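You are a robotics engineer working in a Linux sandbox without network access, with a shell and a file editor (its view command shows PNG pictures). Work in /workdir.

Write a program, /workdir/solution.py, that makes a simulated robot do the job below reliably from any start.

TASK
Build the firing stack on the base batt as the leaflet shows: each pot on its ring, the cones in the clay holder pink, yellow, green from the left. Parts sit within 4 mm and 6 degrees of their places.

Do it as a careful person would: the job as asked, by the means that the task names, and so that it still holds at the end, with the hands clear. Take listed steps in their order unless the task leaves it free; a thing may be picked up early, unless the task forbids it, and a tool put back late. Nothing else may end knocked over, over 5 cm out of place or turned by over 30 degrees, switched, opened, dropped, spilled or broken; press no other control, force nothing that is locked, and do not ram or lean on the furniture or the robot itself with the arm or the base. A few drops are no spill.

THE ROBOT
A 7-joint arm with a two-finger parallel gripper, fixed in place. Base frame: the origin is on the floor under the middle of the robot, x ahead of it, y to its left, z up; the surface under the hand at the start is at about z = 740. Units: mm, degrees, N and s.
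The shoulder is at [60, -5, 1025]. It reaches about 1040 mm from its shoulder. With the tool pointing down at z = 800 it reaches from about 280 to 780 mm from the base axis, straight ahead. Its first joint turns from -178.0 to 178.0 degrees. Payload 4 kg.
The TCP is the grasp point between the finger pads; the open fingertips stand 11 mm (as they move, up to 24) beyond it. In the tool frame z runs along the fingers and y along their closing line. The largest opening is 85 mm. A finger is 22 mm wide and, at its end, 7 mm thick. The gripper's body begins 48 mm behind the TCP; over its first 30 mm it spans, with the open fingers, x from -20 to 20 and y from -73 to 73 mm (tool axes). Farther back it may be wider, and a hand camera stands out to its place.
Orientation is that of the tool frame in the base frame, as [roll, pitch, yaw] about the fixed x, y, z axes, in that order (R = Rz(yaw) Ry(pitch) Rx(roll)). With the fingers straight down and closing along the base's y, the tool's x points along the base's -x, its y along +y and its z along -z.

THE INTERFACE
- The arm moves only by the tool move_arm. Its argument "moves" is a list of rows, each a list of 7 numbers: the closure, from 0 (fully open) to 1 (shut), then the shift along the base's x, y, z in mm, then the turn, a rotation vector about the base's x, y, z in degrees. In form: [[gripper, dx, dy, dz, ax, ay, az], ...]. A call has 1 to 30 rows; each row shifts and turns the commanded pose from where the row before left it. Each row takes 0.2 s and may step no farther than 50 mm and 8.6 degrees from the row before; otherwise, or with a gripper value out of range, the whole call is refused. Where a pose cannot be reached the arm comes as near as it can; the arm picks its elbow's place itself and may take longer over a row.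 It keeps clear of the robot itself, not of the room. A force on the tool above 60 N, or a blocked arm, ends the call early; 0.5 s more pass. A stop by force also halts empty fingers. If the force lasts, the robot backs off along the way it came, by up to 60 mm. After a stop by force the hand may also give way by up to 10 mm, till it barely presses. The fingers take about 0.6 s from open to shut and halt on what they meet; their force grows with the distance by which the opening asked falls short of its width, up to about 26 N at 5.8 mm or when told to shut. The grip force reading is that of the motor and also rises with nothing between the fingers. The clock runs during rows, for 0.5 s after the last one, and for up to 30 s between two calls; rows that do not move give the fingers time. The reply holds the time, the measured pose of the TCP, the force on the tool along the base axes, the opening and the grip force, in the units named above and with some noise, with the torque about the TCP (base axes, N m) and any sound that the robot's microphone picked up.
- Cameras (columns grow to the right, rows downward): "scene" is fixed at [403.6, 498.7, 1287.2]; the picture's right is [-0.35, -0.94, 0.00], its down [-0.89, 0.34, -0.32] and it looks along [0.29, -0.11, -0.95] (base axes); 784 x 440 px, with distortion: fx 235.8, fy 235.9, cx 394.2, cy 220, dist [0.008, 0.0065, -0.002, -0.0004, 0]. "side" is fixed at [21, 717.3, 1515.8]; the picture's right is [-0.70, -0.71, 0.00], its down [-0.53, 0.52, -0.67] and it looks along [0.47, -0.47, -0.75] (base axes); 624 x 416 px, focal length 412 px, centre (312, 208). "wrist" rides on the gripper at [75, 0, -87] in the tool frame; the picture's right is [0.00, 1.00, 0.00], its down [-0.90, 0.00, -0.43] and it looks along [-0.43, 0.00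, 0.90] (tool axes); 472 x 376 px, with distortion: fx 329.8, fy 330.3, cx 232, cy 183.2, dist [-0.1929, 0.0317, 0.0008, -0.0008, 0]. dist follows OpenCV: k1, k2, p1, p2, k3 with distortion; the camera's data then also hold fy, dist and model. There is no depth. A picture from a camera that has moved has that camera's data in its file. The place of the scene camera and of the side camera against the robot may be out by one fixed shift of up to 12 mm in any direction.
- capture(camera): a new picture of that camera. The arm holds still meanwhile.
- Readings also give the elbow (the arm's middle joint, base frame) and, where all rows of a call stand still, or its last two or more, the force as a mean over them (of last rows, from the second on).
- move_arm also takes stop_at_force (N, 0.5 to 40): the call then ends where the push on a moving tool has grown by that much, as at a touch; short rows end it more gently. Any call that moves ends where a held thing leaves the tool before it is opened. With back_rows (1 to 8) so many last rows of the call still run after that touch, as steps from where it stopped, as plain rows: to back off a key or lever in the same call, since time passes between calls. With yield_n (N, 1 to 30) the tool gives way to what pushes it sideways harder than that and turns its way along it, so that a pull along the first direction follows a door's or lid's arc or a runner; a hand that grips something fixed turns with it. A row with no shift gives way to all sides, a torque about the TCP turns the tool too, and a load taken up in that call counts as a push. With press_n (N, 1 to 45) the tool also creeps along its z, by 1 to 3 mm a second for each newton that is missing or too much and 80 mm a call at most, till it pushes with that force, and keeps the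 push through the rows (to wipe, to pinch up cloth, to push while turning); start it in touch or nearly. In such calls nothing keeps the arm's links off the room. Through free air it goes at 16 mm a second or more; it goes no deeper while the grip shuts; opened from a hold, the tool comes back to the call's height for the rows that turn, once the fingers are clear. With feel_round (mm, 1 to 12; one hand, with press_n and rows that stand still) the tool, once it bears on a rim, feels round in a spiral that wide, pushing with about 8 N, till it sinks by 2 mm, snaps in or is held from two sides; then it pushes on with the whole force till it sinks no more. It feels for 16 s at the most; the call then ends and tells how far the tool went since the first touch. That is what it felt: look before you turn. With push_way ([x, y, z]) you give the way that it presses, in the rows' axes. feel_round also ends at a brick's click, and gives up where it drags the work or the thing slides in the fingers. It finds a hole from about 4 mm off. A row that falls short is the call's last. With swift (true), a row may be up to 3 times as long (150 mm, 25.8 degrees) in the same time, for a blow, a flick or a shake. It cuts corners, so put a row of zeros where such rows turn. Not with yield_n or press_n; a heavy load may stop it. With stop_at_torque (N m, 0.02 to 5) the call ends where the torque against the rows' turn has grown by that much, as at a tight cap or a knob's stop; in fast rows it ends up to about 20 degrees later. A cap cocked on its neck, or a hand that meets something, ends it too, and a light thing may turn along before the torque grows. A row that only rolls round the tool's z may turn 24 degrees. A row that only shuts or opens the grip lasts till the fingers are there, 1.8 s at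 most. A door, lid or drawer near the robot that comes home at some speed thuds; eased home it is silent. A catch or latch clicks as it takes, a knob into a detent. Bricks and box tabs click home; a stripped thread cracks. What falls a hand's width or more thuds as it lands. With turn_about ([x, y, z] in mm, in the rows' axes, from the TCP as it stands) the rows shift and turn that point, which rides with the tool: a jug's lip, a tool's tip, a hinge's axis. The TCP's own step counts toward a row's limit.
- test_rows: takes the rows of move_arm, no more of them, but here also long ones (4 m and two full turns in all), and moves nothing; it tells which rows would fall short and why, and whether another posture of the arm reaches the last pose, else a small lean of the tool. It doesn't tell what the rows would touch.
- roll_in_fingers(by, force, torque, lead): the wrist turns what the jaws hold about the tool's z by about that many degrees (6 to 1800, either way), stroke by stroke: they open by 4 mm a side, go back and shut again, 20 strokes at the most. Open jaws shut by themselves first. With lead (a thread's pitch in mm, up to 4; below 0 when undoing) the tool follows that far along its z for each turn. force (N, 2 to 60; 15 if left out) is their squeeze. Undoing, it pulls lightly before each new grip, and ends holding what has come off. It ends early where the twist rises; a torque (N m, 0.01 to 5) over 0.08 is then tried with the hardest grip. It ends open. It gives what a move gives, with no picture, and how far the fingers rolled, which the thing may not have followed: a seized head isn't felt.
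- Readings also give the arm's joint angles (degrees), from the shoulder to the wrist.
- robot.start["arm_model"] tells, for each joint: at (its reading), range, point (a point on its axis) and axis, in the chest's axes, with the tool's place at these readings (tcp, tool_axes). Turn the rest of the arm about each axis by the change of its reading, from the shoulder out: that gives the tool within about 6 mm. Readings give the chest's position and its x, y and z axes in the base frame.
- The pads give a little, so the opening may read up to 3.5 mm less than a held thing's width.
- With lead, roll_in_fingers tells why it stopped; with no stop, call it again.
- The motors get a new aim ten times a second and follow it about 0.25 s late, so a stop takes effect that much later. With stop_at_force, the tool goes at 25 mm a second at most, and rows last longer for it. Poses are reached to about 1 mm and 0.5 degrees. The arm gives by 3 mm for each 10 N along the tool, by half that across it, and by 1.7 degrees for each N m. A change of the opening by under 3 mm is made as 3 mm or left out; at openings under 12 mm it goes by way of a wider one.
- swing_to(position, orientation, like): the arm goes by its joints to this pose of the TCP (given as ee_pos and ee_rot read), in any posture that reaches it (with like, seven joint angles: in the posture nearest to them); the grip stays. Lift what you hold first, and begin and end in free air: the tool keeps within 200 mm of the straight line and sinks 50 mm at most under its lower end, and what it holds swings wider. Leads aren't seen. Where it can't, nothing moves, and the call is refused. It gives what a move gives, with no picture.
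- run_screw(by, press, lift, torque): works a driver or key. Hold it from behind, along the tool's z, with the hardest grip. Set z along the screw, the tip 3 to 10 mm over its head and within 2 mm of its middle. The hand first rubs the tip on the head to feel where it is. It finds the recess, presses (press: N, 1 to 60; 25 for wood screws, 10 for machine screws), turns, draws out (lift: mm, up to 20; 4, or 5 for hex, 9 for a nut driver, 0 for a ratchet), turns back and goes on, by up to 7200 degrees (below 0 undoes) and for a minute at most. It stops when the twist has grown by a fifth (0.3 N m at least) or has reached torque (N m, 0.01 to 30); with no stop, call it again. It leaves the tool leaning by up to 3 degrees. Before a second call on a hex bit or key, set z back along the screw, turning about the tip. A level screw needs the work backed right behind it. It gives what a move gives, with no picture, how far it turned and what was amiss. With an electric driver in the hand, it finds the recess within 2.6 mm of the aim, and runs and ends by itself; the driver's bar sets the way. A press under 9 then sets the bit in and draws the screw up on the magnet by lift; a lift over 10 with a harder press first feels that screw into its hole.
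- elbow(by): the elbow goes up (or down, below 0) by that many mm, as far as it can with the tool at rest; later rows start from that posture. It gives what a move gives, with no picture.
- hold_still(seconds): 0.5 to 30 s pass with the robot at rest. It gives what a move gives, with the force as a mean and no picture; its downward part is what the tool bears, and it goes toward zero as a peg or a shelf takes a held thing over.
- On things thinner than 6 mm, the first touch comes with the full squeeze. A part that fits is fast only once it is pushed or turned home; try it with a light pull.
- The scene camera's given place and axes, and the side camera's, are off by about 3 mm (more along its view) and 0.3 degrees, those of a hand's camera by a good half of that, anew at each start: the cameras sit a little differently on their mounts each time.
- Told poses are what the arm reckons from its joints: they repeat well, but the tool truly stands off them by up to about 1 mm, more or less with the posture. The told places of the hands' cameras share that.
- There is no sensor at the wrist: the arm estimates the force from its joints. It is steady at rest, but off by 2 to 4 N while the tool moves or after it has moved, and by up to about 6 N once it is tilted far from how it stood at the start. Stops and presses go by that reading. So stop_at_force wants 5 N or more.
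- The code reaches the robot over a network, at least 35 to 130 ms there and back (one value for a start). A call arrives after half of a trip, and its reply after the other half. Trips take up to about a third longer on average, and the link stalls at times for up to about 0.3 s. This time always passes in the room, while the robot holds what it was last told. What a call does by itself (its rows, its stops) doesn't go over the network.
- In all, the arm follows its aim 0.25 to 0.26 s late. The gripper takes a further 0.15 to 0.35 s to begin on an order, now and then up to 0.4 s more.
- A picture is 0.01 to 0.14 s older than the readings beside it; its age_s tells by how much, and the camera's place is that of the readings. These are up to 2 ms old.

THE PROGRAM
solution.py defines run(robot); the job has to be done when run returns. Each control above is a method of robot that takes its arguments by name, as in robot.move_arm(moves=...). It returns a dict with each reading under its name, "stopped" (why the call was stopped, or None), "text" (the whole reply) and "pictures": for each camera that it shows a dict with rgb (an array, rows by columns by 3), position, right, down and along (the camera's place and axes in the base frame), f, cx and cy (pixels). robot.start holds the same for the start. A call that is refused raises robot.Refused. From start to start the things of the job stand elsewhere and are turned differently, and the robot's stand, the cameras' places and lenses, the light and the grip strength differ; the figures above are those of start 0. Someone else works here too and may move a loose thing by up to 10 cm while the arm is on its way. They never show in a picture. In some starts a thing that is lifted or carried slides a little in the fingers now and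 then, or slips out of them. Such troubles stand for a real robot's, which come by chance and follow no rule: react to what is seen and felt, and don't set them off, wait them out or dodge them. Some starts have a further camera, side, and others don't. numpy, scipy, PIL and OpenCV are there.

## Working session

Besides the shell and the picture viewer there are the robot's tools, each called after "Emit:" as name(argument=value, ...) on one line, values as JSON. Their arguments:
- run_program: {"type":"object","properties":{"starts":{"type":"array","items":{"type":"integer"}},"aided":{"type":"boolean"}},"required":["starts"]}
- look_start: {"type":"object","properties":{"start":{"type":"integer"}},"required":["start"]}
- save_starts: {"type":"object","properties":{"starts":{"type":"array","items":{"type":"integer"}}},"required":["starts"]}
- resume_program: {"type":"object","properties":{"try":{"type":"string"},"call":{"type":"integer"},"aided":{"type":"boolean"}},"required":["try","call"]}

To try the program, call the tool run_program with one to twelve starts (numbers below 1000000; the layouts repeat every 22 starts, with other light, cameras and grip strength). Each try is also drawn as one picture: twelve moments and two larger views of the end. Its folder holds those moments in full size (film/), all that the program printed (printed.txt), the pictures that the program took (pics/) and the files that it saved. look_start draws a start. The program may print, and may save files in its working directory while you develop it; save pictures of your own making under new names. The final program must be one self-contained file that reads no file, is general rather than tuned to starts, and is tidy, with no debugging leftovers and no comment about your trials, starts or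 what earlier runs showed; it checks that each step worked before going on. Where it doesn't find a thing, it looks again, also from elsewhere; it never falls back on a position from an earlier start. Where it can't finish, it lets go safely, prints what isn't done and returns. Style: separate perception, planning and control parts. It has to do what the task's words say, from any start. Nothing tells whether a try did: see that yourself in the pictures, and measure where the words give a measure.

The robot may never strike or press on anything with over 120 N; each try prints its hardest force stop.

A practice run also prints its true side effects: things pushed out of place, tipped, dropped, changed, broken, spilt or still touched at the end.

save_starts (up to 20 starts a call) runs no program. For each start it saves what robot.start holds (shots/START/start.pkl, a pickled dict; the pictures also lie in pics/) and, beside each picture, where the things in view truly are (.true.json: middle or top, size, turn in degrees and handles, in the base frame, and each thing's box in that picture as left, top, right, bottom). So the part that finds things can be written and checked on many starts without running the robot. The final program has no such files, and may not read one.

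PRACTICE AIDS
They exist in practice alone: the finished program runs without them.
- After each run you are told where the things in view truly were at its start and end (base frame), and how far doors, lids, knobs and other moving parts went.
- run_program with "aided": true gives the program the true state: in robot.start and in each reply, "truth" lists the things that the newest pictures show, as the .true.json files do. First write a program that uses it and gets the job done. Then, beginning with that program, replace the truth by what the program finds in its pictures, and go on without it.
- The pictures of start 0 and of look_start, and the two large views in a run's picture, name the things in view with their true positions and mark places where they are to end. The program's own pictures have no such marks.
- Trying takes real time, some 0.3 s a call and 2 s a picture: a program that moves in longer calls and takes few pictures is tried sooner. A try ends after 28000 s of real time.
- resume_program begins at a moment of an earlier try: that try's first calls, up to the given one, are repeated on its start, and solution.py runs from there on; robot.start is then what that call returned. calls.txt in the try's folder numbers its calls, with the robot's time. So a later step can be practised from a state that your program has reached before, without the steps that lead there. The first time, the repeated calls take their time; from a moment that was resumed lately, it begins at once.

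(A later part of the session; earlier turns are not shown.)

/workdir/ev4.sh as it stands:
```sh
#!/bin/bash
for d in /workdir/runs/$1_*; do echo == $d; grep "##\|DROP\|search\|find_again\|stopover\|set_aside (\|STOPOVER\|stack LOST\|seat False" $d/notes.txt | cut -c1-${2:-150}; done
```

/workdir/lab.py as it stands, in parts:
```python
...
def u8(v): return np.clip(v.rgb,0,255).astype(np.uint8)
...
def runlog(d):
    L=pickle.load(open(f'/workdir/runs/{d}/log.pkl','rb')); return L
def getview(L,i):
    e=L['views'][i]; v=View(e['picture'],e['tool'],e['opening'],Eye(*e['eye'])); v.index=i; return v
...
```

Emit:
run_program(starts=[24,26,30], aided=true)

```text
start 24: the program ran to its end; ended at 930 s after 560 calls; force stops 0; side effects: none; picture: runs/024_start24/film.png
truly, at the start (base frame, mm): base batt middle [555.0, -309.0, 752.0], turned -142.0 degrees; tall kiln prop middle [417.0, -272.0, 787.0], turned -147.0 degrees; tall kiln prop middle [662.0, -204.0, 787.0], turned -44.0 degrees; tall kiln prop middle [753.0, -13.0, 787.0], turned 98.0 degrees; short kiln prop middle [410.0, -416.0, 773.0], turned -77.0 degrees; short kiln prop middle [270.0, -442.0, 773.0], turned -31.0 degrees; short kiln prop middle [491.0, -192.0, 773.0], turned -121.0 degrees; slotted shelf middle [856.0, -134.0, 762.0], turned -139.0 degrees; slotted shelf middle [467.0, -561.0, 762.0], turned -140.0 degrees; cone holder middle [647.0, -496.0, 747.0], turned -40.0 degrees; firing cone middle [755.0, -428.0, 769.0], turned 25.0 degrees; firing cone middle [725.0, -259.0, 769.0], turned 147.0 degrees; firing cone middle [803.0, -363.0, 769.0], turned -121.0 degrees; salt jar middle [624.0, -113.0, 761.0], turned -132.0 degrees; salt jar lid middle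 [685.0, -58.0, 753.0], turned 65.0 degrees; bud vase middle [285.0, -610.0, 773.0], turned -134.0 degrees
truly, at the end (base frame, mm): base batt middle [555.0, -309.0, 752.0], turned -142.0 degrees; tall kiln prop middle [590.0, -355.0, 803.0], turned -139.0 degrees; tall kiln prop middle [454.0, -314.0, 803.0], turned -65.0 degrees; tall kiln prop middle [585.0, -213.0, 803.0], turned -175.0 degrees; short kiln prop middle [591.0, -355.0, 875.0], turned -54.0 degrees; short kiln prop middle [585.0, -213.0, 875.0], turned -128.0 degrees; short kiln prop middle [455.0, -314.0, 875.0], turned -143.0 degrees; slotted shelf middle [555.0, -310.0, 896.0], turned -142.0 degrees; slotted shelf middle [555.0, -309.0, 838.0], turned -142.0 degrees; cone holder middle [525.0, -270.0, 763.0], turned -142.0 degrees; firing cone middle [544.0, -250.0, 790.0], turned 98.0 degrees; firing cone middle [526.0, -270.0, 790.0], turned -142.0 degrees; firing cone middle [501.0, -284.0, 790.0], turned -22.0 degrees; salt jar middle [621.0, -287.0, 777.0], turned -59.0 degrees; salt jar lid middle [621.0, -287.0, 804.0], turned 43.0 degrees; bud vase middle [517.0, -368.0, 789.0], turned -1.0 degrees
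[178s] jar: the jar slipped out of the fingers
[258s] vase: the vase slipped out of the fingers
[384s] left tall prop: the tall prop slipped out of the fingers
[598s] cup: the cup slipped out of the fingers
[674s] bowl: the bowl slipped out of the fingers
[755s] left short prop: the short prop slipped out of the fingers
[930s] The stack is built.

start 26: the program ran to its end; ended at 589 s after 320 calls; force stops 0; side effects: none; picture: runs/024_start26/film.png
truly, at the start (base frame, mm): base batt middle [459.0, 276.0, 752.0], turned -45.0 degrees; tall kiln prop middle [526.0, 109.0, 787.0], turned 139.0 degrees; tall kiln prop middle [121.0, 528.0, 787.0], turned -86.0 degrees; tall kiln prop middle [221.0, 312.0, 787.0], turned -62.0 degrees; short kiln prop middle [576.0, -17.0, 773.0], turned 14.0 degrees; short kiln prop middle [526.0, 40.0, 773.0], turned 96.0 degrees; short kiln prop middle [693.0, -82.0, 773.0], turned 111.0 degrees; slotted shelf middle [350.0, 496.0, 762.0], turned -46.0 degrees; slotted shelf middle [732.0, 148.0, 762.0], turned -46.0 degrees; cone holder middle [656.0, 300.0, 747.0], turned -98.0 degrees; firing cone middle [616.0, 378.0, 769.0], turned -171.0 degrees; firing cone middle [524.0, 504.0, 769.0], turned -70.0 degrees; firing cone middle [524.0, 386.0, 769.0], turned -43.0 degrees; salt jar middle [184.0, 390.0, 761.0], turned -119.0 degrees; salt jar lid middle [100.0, 457.0, 753.0], turned -51.0 degrees; bud vase middle [827.0, -41.0, 773.0], turned -95.0 degrees
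truly, at the end (base frame, mm): base batt middle [459.0, 276.0, 752.0], turned -45.0 degrees; tall kiln prop middle [638.0, 476.0, 753.0], turned 51.0 degrees; tall kiln prop middle [121.0, 528.0, 787.0], turned -86.0 degrees; tall kiln prop middle [221.0, 312.0, 787.0], turned -62.0 degrees; short kiln prop middle [576.0, -17.0, 773.0], turned 14.0 degrees; short kiln prop middle [526.0, 40.0, 773.0], turned 96.0 degrees; short kiln prop middle [693.0, -82.0, 773.0], turned 111.0 degrees; slotted shelf middle [350.0, 496.0, 762.0], turned -46.0 degrees; slotted shelf middle [732.0, 148.0, 762.0], turned -46.0 degrees; cone holder middle [425.0, 242.0, 763.0], turned -45.0 degrees; firing cone middle [403.0, 257.0, 790.0], turned -165.0 degrees; firing cone middle [426.0, 241.0, 790.0], turned -46.0 degrees; firing cone middle [447.0, 220.0, 790.0], turned -46.0 degrees; salt jar middle [429.0, 340.0, 777.0], turned 118.0 degrees; salt jar lid middle [430.0, 340.0, 804.0], turned -95.0 degrees; bud vase middle [523.0, 247.0, 789.0], turned 7.0 degrees
[178s] jar: the jar slipped out of the fingers
[256s] vase: the vase slipped out of the fingers
[379s] left tall prop: the tall prop slipped out of the fingers
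[412s] left tall prop: no grasp suits the tall prop
[446s] left tall prop: no grasp suits the tall prop
[479s] left tall prop: no grasp suits the tall prop
[512s] left tall prop: no grasp suits the tall prop
[547s] left tall prop: no grasp suits the tall prop
[580s] left tall prop: no grasp suits the tall prop
[589s] Not done: left tall prop, right tall prop, back tall prop, lower shelf, dish, cup, bowl, left short prop, right short prop, back short prop, top shelf.

start 30: the program ran to its end; ended at 1665 s after 871 calls; force stops 0; side effects: none; picture: runs/024_start30/film.png
truly, at the start (base frame, mm): base batt middle [479.0, -242.0, 752.0], turned -138.0 degrees; tall kiln prop middle [814.0, 105.0, 787.0], turned -153.0 degrees; tall kiln prop middle [426.0, -86.0, 787.0], turned -92.0 degrees; tall kiln prop middle [554.0, 14.0, 787.0], turned 51.0 degrees; short kiln prop middle [391.0, -138.0, 773.0], turned 83.0 degrees; short kiln prop middle [368.0, -329.0, 773.0], turned 134.0 degrees; short kiln prop middle [332.0, -190.0, 773.0], turned -47.0 degrees; slotted shelf middle [774.0, -86.0, 762.0], turned -134.0 degrees; slotted shelf middle [413.0, -511.0, 762.0], turned -124.0 degrees; cone holder middle [584.0, -411.0, 747.0], turned 64.0 degrees; firing cone middle [525.0, -357.0, 769.0], turned -26.0 degrees; firing cone middle [715.0, -218.0, 769.0], turned -112.0 degrees; firing cone middle [801.0, -218.0, 769.0], turned -43.0 degrees; salt jar middle [684.0, 66.0, 761.0], turned -174.0 degrees; salt jar lid middle [489.0, -33.0, 753.0], turned 30.0 degrees; bud vase middle [197.0, -430.0, 773.0], turned 84.0 degrees
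truly, at the end (base frame, mm): base batt middle [479.0, -242.0, 752.0], turned -138.0 degrees; tall kiln prop middle [517.0, -286.0, 803.0], turned 174.0 degrees; tall kiln prop middle [503.0, -144.0, 803.0], turned 90.0 degrees; tall kiln prop middle [380.0, -255.0, 803.0], turned 2.0 degrees; short kiln prop middle [391.0, -138.0, 773.0], turned 83.0 degrees; short kiln prop middle [368.0, -329.0, 773.0], turned 134.0 degrees; short kiln prop middle [332.0, -190.0, 773.0], turned -47.0 degrees; slotted shelf middle [774.0, -86.0, 762.0], turned -134.0 degrees; slotted shelf middle [480.0, -242.0, 838.0], turned -138.0 degrees; cone holder middle [447.0, -206.0, 763.0], turned -138.0 degrees; firing cone middle [467.0, -181.0, 790.0], turned -18.0 degrees; firing cone middle [446.0, -206.0, 790.0], turned -138.0 degrees; firing cone middle [424.0, -226.0, 790.0], turned -139.0 degrees; salt jar middle [545.0, -216.0, 777.0], turned 105.0 degrees; salt jar lid middle [545.0, -216.0, 804.0], turned 12.0 degrees; bud vase middle [445.0, -304.0, 789.0], turned -138.0 degrees
[184s] jar: the jar slipped out of the fingers
[259s] vase: the vase slipped out of the fingers
[388s] left tall prop: the tall prop slipped out of the fingers
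[614s] cup: the cup slipped out of the fingers
[721s] bowl: the bowl slipped out of the fingers
[831s] bowl: the bowl was not found
[938s] bowl: the bowl was not found
[1046s] bowl: the bowl was not found
[1157s] bowl: the bowl was not found
[1496s] bowl: the bowl was not found
[1657s] bowl: the bowl was not found
[1665s] Not done: bowl, left short prop, right short prop, back short prop, top shelf.
```

```bash
cd /workdir; ./ev4.sh 024 140 | grep -v "slipped\|DROP" | awk '!(/start30/){if(f&&$1>960&&$1<1150)next} /start30/{f=1} {print}' | head -90; cat > t28.py <<'PY'
from t17 import *
L=runlog('024_start30'); i=[k for k,v in enumerate(L['views']) if v['t']>722][0]; 
ims=[u8(getview(L,j)) for j in (i+2,i+3,i+4)]
L=runlog('024_start26'); i=[k for k,v in enumerate(L['views']) if v['t']>380][0]; ims+=[u8(getview(L,j)) for j in (i+3,i+5,i+6)]
cv2.imwrite('v/a.png',np.vstack([np.hstack(ims[:3]),np.hstack(ims[3:])])[...,::-1])
PY
python3 t28.py
```

```text
== /workdir/runs/024_start24
 197.9 v49  search jar [('(221 -610 739)', 0), ('(236 -625 765)', 90), ('(222 -616 739)', 0)] [6s cpu]
 210.3 v51  find_again True jar (220.8 -610.5 739.9) tilt 0 [6s cpu]
 277.5 v66  search vase [('(245 -547 764)', 90), ('(245 -547 764)', 90), ('(245 -547 764)', 90)] [8s cpu]
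 291.5 v68  find_again True vase (245.4 -547.6 766.4) tilt 90 [8s cpu]
 291.5 v68  stopover vase (np.float64(5.4), '(205 -558 739)') 
 303.1 v71  take vase w 49.5 cost 5.4 lean 45 polar (-75 583 795 100) q (-99 69 -12 53 -28 82 -53) STOPOVER 
 313.9 v73  set_aside (205 -558 739) tilt 0 
 403.1 v95  search tall prop [('(665 74 753)', 90), ('(659 -3 753)', 90), ('(659 -3 753)', 90)] [7s cpu]
 416.3 v97  find_again True tall prop (665.3 75.0 752.9) tilt 90 [8s cpu]
 416.3 v97  stopover tall prop (np.float64(0.9), '(705 42 739)') 
 427.4 v100 take tall prop w 26.7 cost 0.9 lean 52 polar (1 601 796 265) q (-41 76 -62 66 25 62 84) STOPOVER 
 439.0 v102 set_aside (705 42 739) tilt 0 
 618.1 v149 search cup [('(139 -561 739)', 0), ('(150 -579 760)', 87)] 
 627.7 v151 find_again True cup (138.4 -561.1 739.4) tilt 0 
 694.2 v166 search bowl [('(217 -556 739)', 0), ('(222 -578 764)', 85), ('(226 -575 764)', 85)] [8s cpu]
 708.0 v168 find_again True bowl (216.7 -555.7 740.1) tilt 0 [8s cpu]
 775.8 v183 search short prop [('(124 -574 753)', 90), ('(173 -564 753)', 90), ('(130 -574 753)', 90)] 
 787.5 v185 find_again True short prop (124.4 -574.2 753.0) tilt 90 
 787.5 v185 stopover short prop (np.float64(1.6), '(155 -558 739)') 
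 801.4 v188 take short prop w 26.7 cost 1.6 lean 45 polar (-79 576 795 90) q (-39 68 42 68 4 65 -108) STOPOVER 
 813.0 v190 set_aside (155 -558 739) tilt 0 
 929.7 v222 ## The stack is built.
== /workdir/runs/024_start26
 197.5 v50  search jar [('(152 595 740)', 0), ('(171 596 766)', 90), ('(73 837 766)', 90)] 
 208.0 v52  find_again True jar (151.5 591.0 740.2) tilt 0 
 273.6 v67  search vase [('(628 424 765)', 90), ('(605 399 765)', 90), ('(607 430 740)', 0)] [7s cpu]
 286.8 v69  find_again True vase (627.8 423.7 767.0) tilt 91 [7s cpu]
 286.8 v69  stopover vase (np.float64(4.1), '(609 426 740)') 
 298.0 v72  take vase w 49.3 cost 4.1 lean 45 polar (39 686 795 126) q (79 67 45 77 8 32 -84) STOPOVER 
 309.3 v74  set_aside (609 426 740) tilt 0 
 396.0 v96  search tall prop [('(675 447 753)', 90), ('(675 447 753)', 90), ('(611 491 753)', 90)] [10s cpu]
 412.2 v98  find_again True tall prop (674.5 446.6 753.5) tilt 90 [10s cpu]
 412.2 v98  stopover tall prop None 
 412.2 v98  stopover tall prop None 
 412.2 v98  ## left tall prop: no grasp suits the tall prop
 430.0 v103 search tall prop [('(675 447 753)', 90), ('(675 447 754)', 90), ('(615 496 753)', 90)] [10s cpu]
 446.2 v105 find_again True tall prop (674.8 447.2 753.6) tilt 90 [10s cpu]
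 446.2 v105 stopover tall prop None 
 446.2 v105 stopover tall prop None 
 446.2 v105 ## left tall prop: no grasp suits the tall prop
 463.5 v110 search tall prop [('(675 447 753)', 90), ('(675 447 753)', 90), ('(614 496 753)', 90)] [9s cpu]
 478.7 v112 find_again True tall prop (674.7 446.7 753.5) tilt 90 [9s cpu]
 478.7 v112 stopover tall prop None 
 478.7 v112 stopover tall prop None 
 478.7 v112 ## left tall prop: no grasp suits the tall prop
 496.3 v117 search tall prop [('(614 496 754)', 90), ('(675 446 753)', 90), ('(614 496 754)', 90)] [10s cpu]
 512.3 v119 find_again True tall prop (674.9 446.4 753.5) tilt 90 [10s cpu]
 512.3 v119 stopover tall prop None 
 512.3 v119 stopover tall prop None 
 512.3 v119 ## left tall prop: no grasp suits the tall prop
 529.8 v124 search tall prop [('(615 496 753)', 90), ('(675 447 753)', 90), ('(615 496 753)', 90)] [11s cpu]
 546.7 v126 find_again True tall prop (674.9 446.4 753.6) tilt 90 [11s cpu]
 546.7 v126 stopover tall prop None 
 546.7 v126 stopover tall prop None 
 546.7 v126 ## left tall prop: no grasp suits the tall prop
 564.5 v131 search tall prop [('(614 496 753)', 90), ('(675 447 753)', 90), ('(614 496 753)', 90)] [10s cpu]
 580.5 v133 find_again True tall prop (674.8 446.5 753.5) tilt 90 [10s cpu]
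 580.5 v133 stopover tall prop None 
 580.5 v133 stopover tall prop None 
 580.5 v133 ## left tall prop: no grasp suits the tall prop
 589.0 v135 ## Not done: left tall prop, right tall prop, back tall prop, lower shelf, dish, cup, bowl, left short prop, right short prop, b
== /workdir/runs/024_start30
 203.3 v50  search jar [('(728 147 740)', 0), ('(931 326 766)', 90), ('(947 312 766)', 90)] 
 212.9 v52  find_again True jar (728.4 147.2 740.4) tilt 0 
 278.1 v67  search vase [('(219 -516 765)', 90), ('(219 -516 765)', 90), ('(217 -516 765)', 90)] [7s cpu]
 291.9 v69  find_again True vase (219.7 -515.5 765.2) tilt 90 [8s cpu]
 291.9 v69  stopover vase (np.float64(4.6), '(179 -517 740)') 
 306.4 v72  take vase w 48.4 cost 4.6 lean 45 polar (-77 536 794 264) q (-132 87 -80 81 41 62 74) STOPOVER 
 317.6 v74  set_aside (179 -517 740) tilt 0 
 407.8 v96  search tall prop [('(560 20 753)', 90), ('(650 230 753)', 90), ('(639 153 753)', 90)] 
 427.0 v100 find_again True tall prop (650.7 230.3 753.5) tilt 90 [6s cpu]
 427.0 v100 stopover tall prop (np.float64(0.4), '(704 183 740)') 
 438.6 v103 take tall prop w 26.8 cost 0.4 lean 45 polar (16 606 795 66) q (-36 78 -68 82 31 42 -113) STOPOVER 
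 450.8 v105 set_aside (704 183 740) tilt 0 
 634.0 v152 search cup [('(176 -522 740)', 0), ('(158 -527 761)', 87), ('(171 -543 761)', 87)] [7s cpu]
 647.0 v154 find_again True cup (176.2 -522.0 740.2) tilt 0 [7s cpu]
 660.4 v158 search cup [('(219 -562 740)', 0), ('(224 -581 761)', 87)] [7s cpu]
 674.1 v160 find_again True cup (218.9 -561.3 739.7) tilt 0 [8s cpu]
 739.3 v175 search bowl [('(373 -416 765)', 85), ('(329 -396 765)', 85), ('(350 -416 765)', 85)] [7s cpu]
 800.9 v193 search bowl [('(364 -417 765)', 85), ('(371 -415 765)', 85), ('(360 -402 740)', 0)] [12s cpu]
 830.8 v199 find_again False bowl (387.7 -404.0 856.4) tilt 62 [22s cpu]
 830.8 v199 ## bowl: the bowl was not found
 848.1 v204 search bowl [('(374 -416 765)', 85), ('(329 -396 765)', 85), ('(359 -403 740)', 0)] [8s cpu]
 907.8 v222 search bowl [('(358 -401 740)', 0), ('(350 -381 765)', 85), ('(339 -393 765)', 85)] [12s cpu]
 937.8 v228 find_again False bowl (387.7 -404.0 856.4) tilt 62 [23s cpu]
 937.8 v228 ## bowl: the bowl was not found
 954.9 v233 search bowl [('(349 -416 765)', 85), ('(329 -396 765)', 85), ('(349 -416 765)', 85)] [7s cpu]
1157.2 v286 find_again False bowl (387.7 -404.0 856.4) tilt 62 [24s cpu]
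1157.2 v286 ## bowl: the bowl was not found
```

View /workdir/v/a.png

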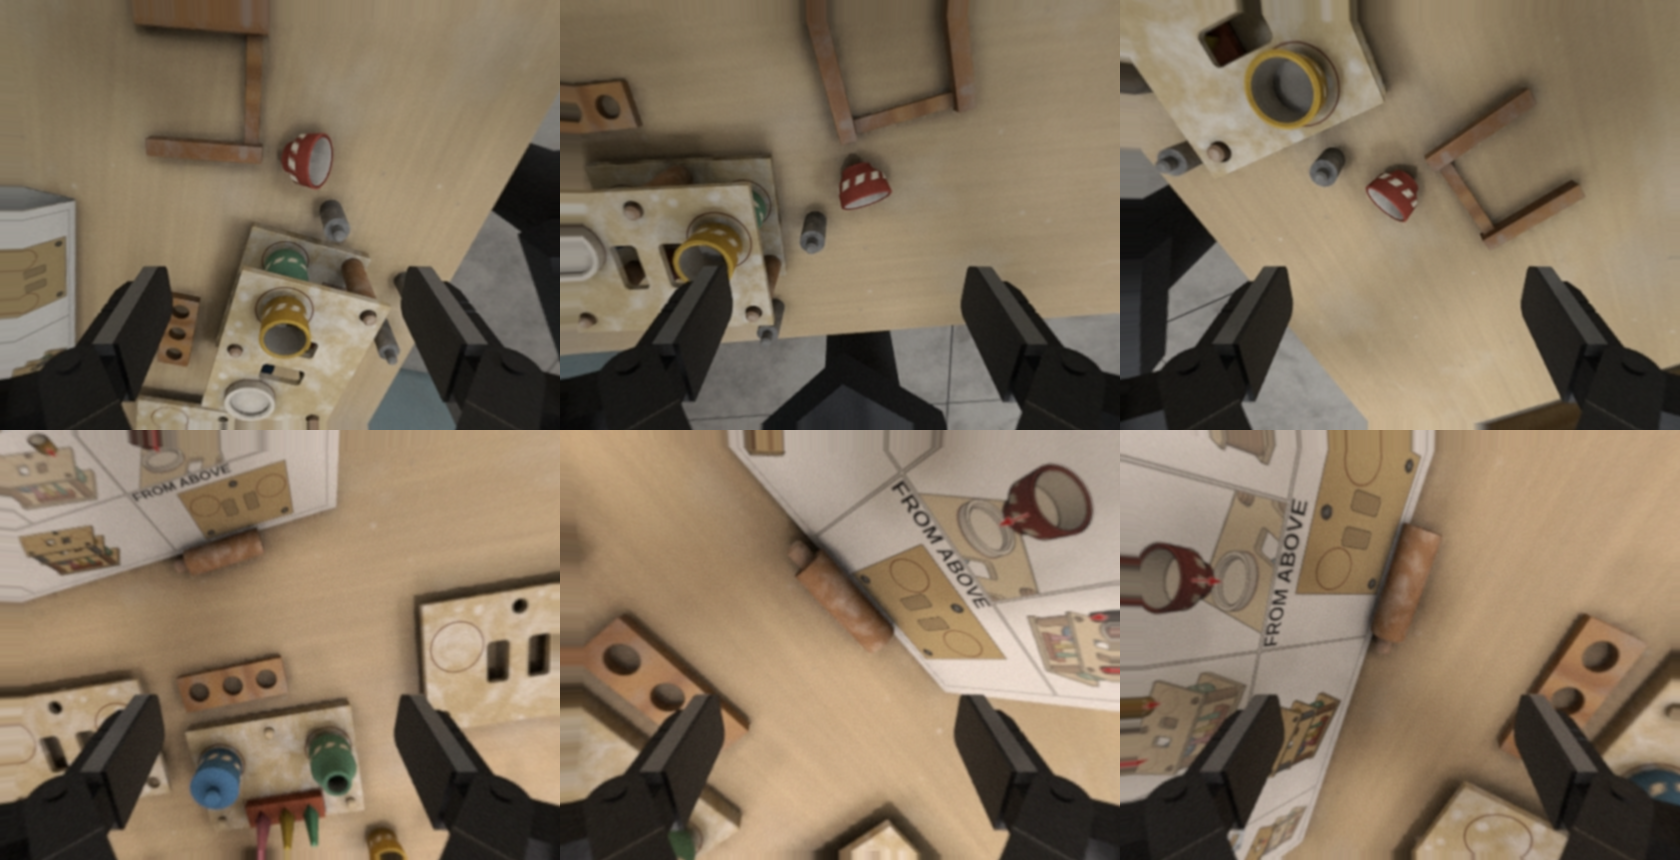

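```bash
cd /workdir; cat build.sh; wc -l src/*.py devtail.py; ls; ls runs 2>/dev/null | tail -30
```

```text
#!/bin/bash
cd /workdir; python3 - "$1" <<'PY'
import glob,sys
s='\n\n'.join(open(f).read().rstrip('\n')+'\n' for f in sorted(glob.glob('src/*.py')))
if sys.argv[1]!='final': s+=open('devtail.py').read()
compile(s,'solution.py','exec'); open('solution.py','w').write(s); print(s.count('\n'),'lines')
PY
  240 src/a_geometry.py
   38 src/b_hand.py
  156 src/b_parts.py
   98 src/c_view.py
  144 src/c_xfit.py
  218 src/c_yfind.py
   70 src/d_kinematics.py
  238 src/e_planner.py
   86 src/f_arm.py
  441 src/g_builder.py
   73 devtail.py
 1802 total
a.txt
b.txt
build.sh
core0.py
dev.py
devtail.py
ev.py
ev2.py
ev3.py
ev4.sh
exp1.py
faults.py
faults2.py
geo.py
lab.py
main_explore.py
main_survey.py
p_flat.pkl
pics
runs
sheet.py
shots
solution.py
src
src_v1
src_v2
start0
state.py
t1.py
t10.py
t11.py
t12.py
t13.py
t14.py
t15.py
t16.py
t17.py
t18.py
t19.py
t2.py
t20.py
t21.py
t22.py
t23.py
t24.py
t25.py
t26.py
t27.py
t28.py
t3.py
t4.py
t5.py
t6.py
t7.py
t8.py
t9.py
tl.py
v
014_start0
014_start8
015_start1
015_start12
015_start13
015_start14
015_start15
015_start16
015_start17
015_start18
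015_start19
015_start9
017_start23
017_start37
017_start50
018_start50
019_start23
019_start50
020_start27
020_start37
020_start50
021_start29
021_start50
022_start29
023_start29
023_start32
023_start50
024_start24
024_start26
024_start30
```

```bash
cd /workdir; cat src/a_geometry.py src/b_hand.py src/b_parts.py
```

```text
"""Builds the firing stack on the base batt, part by part, as the leaflet shows.

Every part has a small solid model. Perception fits these models to the hand camera's pictures,
planning picks grasps and paths that the arm reaches without touching anything, and control
carries each part over, feels it home and looks whether it sits right. Units: mm, degrees, N.
"""
import collections
import contextlib
import functools
import itertools
from dataclasses import dataclass, replace

import cv2
import numpy as np
from scipy.spatial.transform import Rotation

# ======================================================================================
# Geometry
# ======================================================================================

UP = np.array([0.0, 0.0, 1.0])


def pose(position=(0, 0, 0), turn=(0, 0, 0)):
    """A 4x4 transform from a position and a rotation vector."""
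    matrix = np.eye(4)
    matrix[:3, :3] = cv2.Rodrigues(np.radians(np.array(turn, float)))[0]
    matrix[:3, 3] = position
    return matrix


def upright(x, y, z, yaw=0.0):
    return pose((x, y, z), (0, 0, yaw))


def inverse(matrix):
    return np.linalg.inv(matrix)


def apply(matrix, points):
    return np.asarray(points, float) @ matrix[:3, :3].T + matrix[:3, 3]


def shifted(matrix, shift):
    result = matrix.copy()
    result[:3, 3] += shift
    return result


def turn_of(matrix):
    return Rotation.from_matrix(matrix[:3, :3]).as_rotvec(degrees=True)


def between(start, end, fraction):
    result = pose(turn=turn_of(end @ inverse(start)) * fraction) @ start
    result[:3, 3] = start[:3, 3] + (end[:3, 3] - start[:3, 3]) * fraction
    return result


def yaw_of(matrix):
    return np.degrees(np.arctan2(matrix[1, 0], matrix[0, 0]))


def angle_between(a, b):
    return np.degrees(np.arccos(np.clip(np.dot(a, b), -1, 1)))


def tilt_of(matrix):
    return angle_between(matrix[:3, 2], UP)


def wrap(angle, period=360.0):
    return (angle + period / 2) % period - period / 2


def unit(vectors):
    return vectors / np.maximum(np.linalg.norm(vectors, axis=-1, keepdims=True), 1e-9)


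def heading(yaw):
    return np.array([np.cos(np.radians(yaw)), np.sin(np.radians(yaw)), 0.0])


def rectangle(width, depth, chamfer=0.0):
    x, y, c = width / 2, depth / 2, chamfer
    if not c:
        return np.array([(x, -y), (x, y), (-x, y), (-x, -y)], float)
    return np.array([(x, c - y), (x, y - c), (x - c, y), (c - x, y),
                     (-x, y - c), (-x, c - y), (c - x, -y), (x - c, -y)], float)


TRIANGLE = np.array([heading(a)[:2] for a in (90, 210, 330)]) / np.sqrt(3)  # side 1, tip to +y


def edge_samples(points, tangents, first, second, painted=False):
    """Rows of: point, direction, the normals of the two faces that meet there, painted flag."""
    count = len(points)
    columns = [np.broadcast_to(c, (count, 3)) for c in (points, tangents, first, second)]
    return np.column_stack(columns + [np.full(count, float(painted))])


class Loft:
    """A convex outline (a unit circle if None) that is scaled along z by (z, scale) levels."""

    def __init__(self, levels, outline=None, at=(0, 0), spacing=2.5):
        self.z, self.scale = np.array(levels, float).T
        self.outline, self.at, self.spacing = outline, np.array([*at, 0.0]), spacing
        self.slopes = np.diff(self.scale) / np.maximum(np.diff(self.z), 1e-6)
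        if outline is not None:
            self.sides = np.roll(outline, -1, 0) - outline
            self.normals = unit(self.sides[:, ::-1] * (1, -1))
            self.offsets = (self.normals * outline).sum(1)

    def gap(self, points):
        """Roughly the distance of each point from the solid; below zero inside."""
        local = points - self.at
        z = local[..., 2]
        scale = np.interp(z, self.z, self.scale)
        if self.outline is None:
            side = np.hypot(local[..., 0], local[..., 1]) - scale
        else:
            side = (local[..., :2] @ self.normals.T - scale[..., None] * self.offsets).max(-1)
        end = np.maximum(self.z[0] - z, z - self.z[-1])
        return np.where((side > 0) & (end > 0), np.hypot(side, end), np.maximum(side, end))

    def ring(self, level):
        """Points round one level, their outward directions and their unscaled offsets."""
        scale = self.scale[level]
        if self.outline is None:
            count = max(16, int(2 * np.pi * scale / self.spacing))
            outward = np.array([heading(a)[:2] for a in np.arange(count) * 360 / count])
            flat, offsets = outward * scale, np.ones(count)
        else:
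            counts = np.round(np.linalg.norm(self.sides, axis=1) * scale / self.spacing).astype(int)
            side = np.repeat(np.arange(len(counts)), counts)
            along = np.concatenate([(np.arange(n) + 0.5) / max(n, 1) for n in counts])
            flat = (self.outline[side] + self.sides[side] * along[:, None]) * scale
            outward, offsets = self.normals[side], self.offsets[side]
        points = np.column_stack([flat, np.full(len(flat), self.z[level])]) + self.at
        return points, np.column_stack([outward, np.zeros(len(flat))]), offsets

    def wall(self, band, outward, offsets):
        """Normals of the wall between two levels, or of an end face."""
        if band < 0 or band >= len(self.slopes):
            return -UP if band < 0 else UP
        return unit(outward - np.multiply.outer(offsets, UP) * self.slopes[band])

    def heights(self, band):
        count = int(round((self.z[band + 1] - self.z[band]) / self.spacing))
        return self.z[band] + (np.arange(count) + 0.5) / max(count, 1) * np.diff(self.z)[band]

    def edges(self):
        found = []
        for level in range(len(self.z)):
            points, outward, offsets = self.ring(level)
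            found.append(edge_samples(points, np.cross(UP, outward), self.wall(level - 1, outward, offsets),
                                      self.wall(level, outward, offsets)))
        if self.outline is not None:
            normals = np.column_stack([self.normals, np.zeros(len(self.normals))])
            for band, corner in itertools.product(range(len(self.slopes)), range(len(normals))):
                walls = self.wall(band, normals, self.offsets)
                found.append(self.rib(band, self.outline[corner], walls[corner - 1], walls[corner]))
        return np.vstack(found)

    def rib(self, band, direction, first, second):
        z = self.heights(band)
        points = np.column_stack([np.outer(np.interp(z, self.z, self.scale), direction), z]) + self.at
        return edge_samples(points, unit(np.append(direction * self.slopes[band], 1.0)), first, second)

    def limbs(self, eye):
        """Where the line of sight grazes a round wall."""
        found = [np.zeros((0, 13))]
        if self.outline is not None:
            return found[0]
        local = eye - self.at
        for band, slope in enumerate(self.slopes):
            cosine = (self.scale[band] + slope * (local[2] - self.z[band])) / (np.hypot(*local[:2]) + 1e-9)
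            if abs(cosine) < 0.98:
                for sign in (1, -1):
                    outward = heading(np.degrees(np.arctan2(local[1], local[0]) + sign * np.arccos(cosine)))
                    normal, sight = self.wall(band, outward, 1.0), 0.2 * unit(local)
                    found.append(self.rib(band, outward[:2], normal + sight, normal - sight))
        return np.vstack(found)

    def mouth(self, painted=False):
        """The top rim, as the edge of a hollow or as a painted line."""
        points, outward, _ = self.ring(-1)
        return edge_samples(points, np.cross(UP, outward), UP, UP if painted else -outward, painted)


class Shape:
    """Solids less hollows, with painted lines; the origin is the middle of the underside."""

    def __init__(self, solids, hollows=(), lines=()):
        self.solids, self.hollows = solids, hollows
        self.fixed = np.vstack([s.edges() for s in solids] + [h.mouth() for h in hollows]
                               + [line.mouth(painted=True) for line in lines])
        self.surface = np.vstack([s.edges()[:, :3] for s in solids])
        self.box = np.array([self.surface.min(0), self.surface.max(0)])
        self.height = self.box[1, 2]
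        self.radius = np.linalg.norm(self.surface[:, :2], axis=1).max()
        self.middle = self.height / 2 * UP
        self.bound = np.hypot(self.radius, self.height / 2)

    def gap(self, points):
        gap = np.min([s.gap(points) for s in self.solids], axis=0)
        for hollow in self.hollows:
            depth = np.minimum(points[..., 2], (hollow.z[0] + hollow.z[-1]) / 2)
            gap = np.maximum(gap, -hollow.gap(np.concatenate([points[..., :2], depth[..., None]], -1)))
        return gap

    def core(self):
        """A few hundred points that fill the solid evenly."""
        points = np.random.default_rng(0).uniform(*self.box, (900, 3))
        return points[self.gap(points) < 0]

    def hides(self, points, eye):
        """Which of the points (in the shape's frame) this shape hides from the eye."""
        sight = unit(eye - points)
        bounds = (self.box[:, None] - points) / np.where(np.abs(sight) < 1e-9, 1e-9, sight)
        enter, leave = np.maximum(bounds.min(0).max(1), 1.0), bounds.max(0).min(1)
        hidden = enter < leave
        if hidden.any():
            steps = np.linspace(enter[hidden], leave[hidden], int((leave - enter).max() / 2.5) + 3).T
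            rays = points[hidden, None] + sight[hidden, None] * steps[..., None]
            hidden[hidden] = (self.gap(rays) < -0.3).any(1)
        return hidden

    def outline(self, eye):
        """The edge samples that show from the eye."""
        samples = np.vstack([self.fixed] + [s.limbs(eye) for s in self.solids])
        sight = unit(eye - samples[:, :3])
        first, second = ((samples[:, i:i + 3] * sight).sum(1) > 0 for i in (6, 9))
        sharp = (samples[:, 6:9] * samples[:, 9:12]).sum(1) < 0.6
        shows = (first != second) | (first & (sharp | (samples[:, 12] > 0)))
        shows &= np.abs((samples[:, 3:6] * sight).sum(1)) < 0.97
        samples = samples[shows]
        return samples[~self.hides(samples[:, :3], eye)]

# ======================================================================================
# Models: the hand
# ======================================================================================

FULL_OPENING = 85.0
CAMERA_MOUNT = pose((75, 0, -87), (0, -25.5, 0)) @ pose(turn=(0, 0, 90))


def finger_reach(opening):
    """How far the fingertips stand beyond the TCP; they swing on 57 mm links."""
    return 24.5 - 57.15 + np.sqrt(57.15 ** 2 - ((opening - 12) / 2) ** 2)


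def bar(start, end, half_thickness, half_width, spacing):
    """Surface points of a box that runs between two (y, z) places of the tool frame."""
    start, end = np.array([0, *start], float), np.array([0, *end], float)
    half_axes = np.array([(half_width, 0, 0), np.cross((half_thickness, 0, 0), unit(end - start)), (end - start) / 2])
    ticks = [np.linspace(-1, 1, int(np.ceil(2 * np.linalg.norm(axis) / spacing)) + 1) for axis in half_axes]
    grid = np.stack(np.meshgrid(*ticks), -1).reshape(-1, 3)
    return (start + end) / 2 + grid[np.abs(grid).max(1) == 1] @ half_axes


@functools.lru_cache(maxsize=None)
def finger_links(opening):
    """The convex pieces of both fingers as point clouds; the two pads come first."""
    y, z = opening / 2, finger_reach(opening)
    pieces = [bar((y + 3.6, z), (y + 3.6, z - 38), 3.6, 11, 4),
              bar((y + 8, z - 8), (y + 15, z - 48), 6, 8, 5),
              bar((y + 9, z - 43), (11, -86), 7, 19.5, 8),
              bar((y + 2, z - 46), (y + 33, z - 51), 8, 13.5, 8),
              bar((y + 26, z - 48), (61, -96), 8, 13.5, 8)]
    return [piece * (1, side, 1) for piece in pieces for side in (1, -1)]


HAND_BODY = np.vstack([bar((0, -76), (0, -200), 42, 38, 14),
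                       bar((0, -78), (0, -124), 17, 21, 10) + (80, 0, 0),
                       bar((0, -78), (0, -126), 20, 11, 10) - (49, 0, 0),
                       bar((0, -165), (0, -205), 45, 25, 15) + (66, 0, 0)])
# ======================================================================================
# Models: the parts and the leaflet's steps
# ======================================================================================

TABLE_HEIGHT = 740.0
PEGS = [(-83, -57), (83, -57), (0, 58)]
RINGS = [(-66.2, 24.2), (66.2, 24.2)]
HOLDER_PLACE = (0, -49.2)
SOCKETS = [(-30, -3.1), (0, -3.1), (30, -3.1)]


@dataclass(eq=False)
class Kind:
    """What a sort of part looks like and where it is gripped."""
    name: str
    shape: Shape
    tint: tuple               # log red over green and green over blue, against the table
    brightness: tuple         # range of log brightness, against the table
    period: int = 0           # the turn after which it looks the same; 0 for round things
    raised: float = 0.0       # how high its stand holds it over the table
    grip_width: float = 0.0
    grip_heights: tuple = ()  # where the fingertips may be, best first
    grip_yaws: tuple = tuple(range(0, 360, 15))
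    grip_rolls: tuple = (0,)  # sideways leans, for a part that cannot be gripped from just any side
    tip: float = 0.0          # by how much it tips over when it falls on its side

    @property
    def on_side(self):
        """Its pose when it lies on a level top, with its middle over the origin."""
        tipped = pose(turn=(self.tip, 0, 0)) @ pose(-self.shape.middle)
        return shifted(tipped, -apply(tipped, self.shape.surface)[:, 2].min() * UP)

    def twins(self, place):
        """The poses in which it fills the same place."""
        return [place @ upright(0, 0, 0, turn) for turn in range(0, 360, self.period or 15)]

    def nearest_twin(self, place, actual):
        turn = yaw_of(inverse(place) @ actual)
        return place @ upright(0, 0, 0, turn - wrap(turn, self.period) if self.period else turn)


@dataclass(eq=False)
class Part:
    kind: Kind
    pose: np.ndarray

    @property
    def middle(self):
        return apply(self.pose, self.kind.shape.middle)

    @property
    def surface(self):
        return apply(self.pose, self.kind.shape.surface)

    @property
    def fallen(self):
        return tilt_of(self.pose) > 45

    def gap(self, points):
        return self.kind.shape.gap(apply(inverse(self.pose), points))


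def agrees(kind, actual, place, shift, turn, height=4.0):
    """Whether a part's pose is within these limits of a place."""
    place = kind.nearest_twin(place, actual)
    offset = actual[:3, 3] - place[:3, 3]
    return (np.linalg.norm(offset[:2]) < shift and abs(offset[2]) < height
            and np.linalg.norm(turn_of(inverse(place) @ actual)) < turn)


def pot(levels, bore, floor=5):
    return Shape([Loft(levels)], [Loft([(floor, bore), (levels[-1][0], bore)])])


def prop(length):
    peg = Loft([(length, 6.5), (length + 14, 6.5), (length + 16, 4.7)], spacing=1.5)
    return Shape([Loft([(0, 13.5), (length, 13.5)], spacing=2), peg])


def slab(width, depth, height, at=(0, 0), chamfer=0.0, floor=0.0):
    return Loft([(floor, 1), (height, 1)], rectangle(width, depth, chamfer), at, spacing=3)


def rings(height):
    return [Loft([(0, 28), (height, 28)], at=at) for at in RINGS]


BATT_SHAPE = Shape([slab(200, 150, 16)] + [Loft([(16, 6), (22.5, 6), (24, 4.5)], at=at) for at in PEGS],
                   lines=rings(17.2) + [slab(101, 37, 17.2, HOLDER_PLACE)])
SHELF_SHAPE = Shape([slab(200, 150, 8)], [Loft([(-1, 8.2), (8, 8.2)], at=at, spacing=1.5) for at in PEGS]
                    + [slab(24, 48, 8, (x, 0), chamfer=2, floor=-1) for x in (-22, 22)], rings(9.2))
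HOLDER_SHAPE = Shape([slab(96, 32, 14)], [Loft([(5, 22.1), (14, 22.1)], TRIANGLE, at, 1.5) for at in SOCKETS])
RACK_SHAPE = Shape([slab(124, 44, 12)], [Loft([(-1, 12), (12, 12)], at=(x, 0)) for x in (-40, 0, 40)])
CONE_SHAPE = Shape([Loft([(0, 18.6), (9.6, 19.5), (58, 7.85)], TRIANGLE, spacing=1.5)])
DISH_SHAPE = Shape([Loft([(0, 26.5), (2, 28), (11, 28)])], [Loft([(5, 22), (9, 22)]), Loft([(9, 22), (11, 24)])])
LID_SHAPE = Shape([Loft([(0, 18.5), (2, 20), (7, 20)]), Loft([(7, 27), (10, 27)]),
                   Loft([(10, 7), (24, 9), (27, 7)], spacing=1.5)])
JAR_SHAPE = pot([(0, 22), (4.5, 26), (42, 26)], 22)
VASE_SHAPE = pot([(0, 18), (12.3, 25), (42, 25), (54.7, 13.5), (66, 15)], 10.9)
BOWL_SHAPE = pot([(0, 16), (6, 17.5), (14.4, 26), (36, 28)], 24.1, floor=8)
CUP_SHAPE = pot([(0, 17.6), (5, 21), (38.7, 23)], 18.9)

DARK, MIDDLING, LIGHT = (-1.1, -0.2), (-1.0, 0.05), (-0.15, 0.6)
BATT = Kind("batt", BATT_SHAPE, (-0.05, -0.08), LIGHT, period=360)
RACK = Kind("cone rack", RACK_SHAPE, (0.13, 0.15), MIDDLING, period=180)
SHELF = Kind("shelf", SHELF_SHAPE, (-0.05, -0.08), LIGHT, period=360, raised=18,
             grip_width=20, grip_heights=(-3,), grip_yaws=(90, 270))
HOLDER = Kind("cone holder", HOLDER_SHAPE, (0.43, 0.1), MIDDLING, period=360,
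              grip_width=32, grip_heights=(3,), grip_yaws=(0, 180), grip_rolls=(0, 7, -7, 13, -13))
CONES = [Kind(name + " cone", CONE_SHAPE, tint, MIDDLING, period=120,
              grip_width=17, grip_heights=(22, 30), grip_yaws=tuple(range(30, 360, 60)), tip=94)
         for name, tint in (("pink", (0.37, -0.25)), ("yellow", (0.06, 0.7)), ("green", (-0.53, 0.07)))]
JAR = Kind("jar", JAR_SHAPE, (-0.4, -0.4), MIDDLING, grip_width=52, grip_heights=(12, 22, 30), tip=90)
LID = Kind("lid", LID_SHAPE, (-0.54, -0.48), MIDDLING, grip_width=18, grip_heights=(13,))
VASE = Kind("vase", VASE_SHAPE, (-0.42, 0.02), MIDDLING, grip_width=50, grip_heights=(22, 30), tip=90)
BOWL = Kind("bowl", BOWL_SHAPE, (0.4, -0.02), MIDDLING, grip_width=56, grip_heights=(15, 22), tip=85)
CUP = Kind("cup", CUP_SHAPE, (0.06, 0.42), MIDDLING, grip_width=46, grip_heights=(12, 20, 28), tip=87)
DISH = Kind("dish", DISH_SHAPE, (-0.08, -0.15), LIGHT, grip_width=56, grip_heights=(3,))
TALL_PROP = Kind("tall prop", prop(78), (0.13, 0.05), DARK, grip_width=27, grip_heights=(50, 60), tip=90)
SHORT_PROP = Kind("short prop", prop(50), (-0.09, -0.17), DARK, grip_width=27, grip_heights=(24, 34), tip=90)

LOOSE_THINGS = [SHELF, SHELF, HOLDER, RACK, LID, JAR, VASE, BOWL, CUP, DISH,
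                *[TALL_PROP] * 3, *[SHORT_PROP] * 3, *CONES]


@dataclass(eq=False)
class Step:
    """One part of the leaflet and its place in the frame of an earlier part."""
    name: str
    kind: Kind
    base: str
    place: tuple
    entry: float = 0.0  # how far it sinks onto a peg or into a socket
    follow: float = 0.5  # how much of its base's error it takes over

    @property
    def on_batt(self):
        """Its place in the batt's frame."""
        return sum((step.on_batt for step in STEPS if step.name == self.base), np.array(self.place, float))


CORNERS = ("left", "right", "back")
STEPS = [
    Step("holder", HOLDER, "batt", (*HOLDER_PLACE, 16)),
    *[Step(kind.name, kind, "holder", (*socket, 5), 9, follow=1) for kind, socket in zip(CONES, SOCKETS)],
    Step("jar", JAR, "batt", (*RINGS[0], 16)),
    Step("vase", VASE, "batt", (*RINGS[1], 16)),
    Step("lid", LID, "jar", (0, 0, 35), 7),
    *[Step(corner + " tall prop", TALL_PROP, "batt", (*peg, 16), 8) for corner, peg in zip(CORNERS, PEGS)],
    Step("lower shelf", SHELF, "batt", (0, 0, 94), 16),
    Step("dish", DISH, "lower shelf", (*RINGS[0], 8)),
    Step("cup", CUP, "lower shelf", (*RINGS[1], 8)),
    Step("bowl", BOWL, "dish", (0, 0, 5), 6),
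    *[Step(corner + " short prop", SHORT_PROP, corner + " tall prop", (0, 0, 86), 8) for corner in CORNERS],
    Step("top shelf", SHELF, "batt", (0, 0, 152), 16),
]
```

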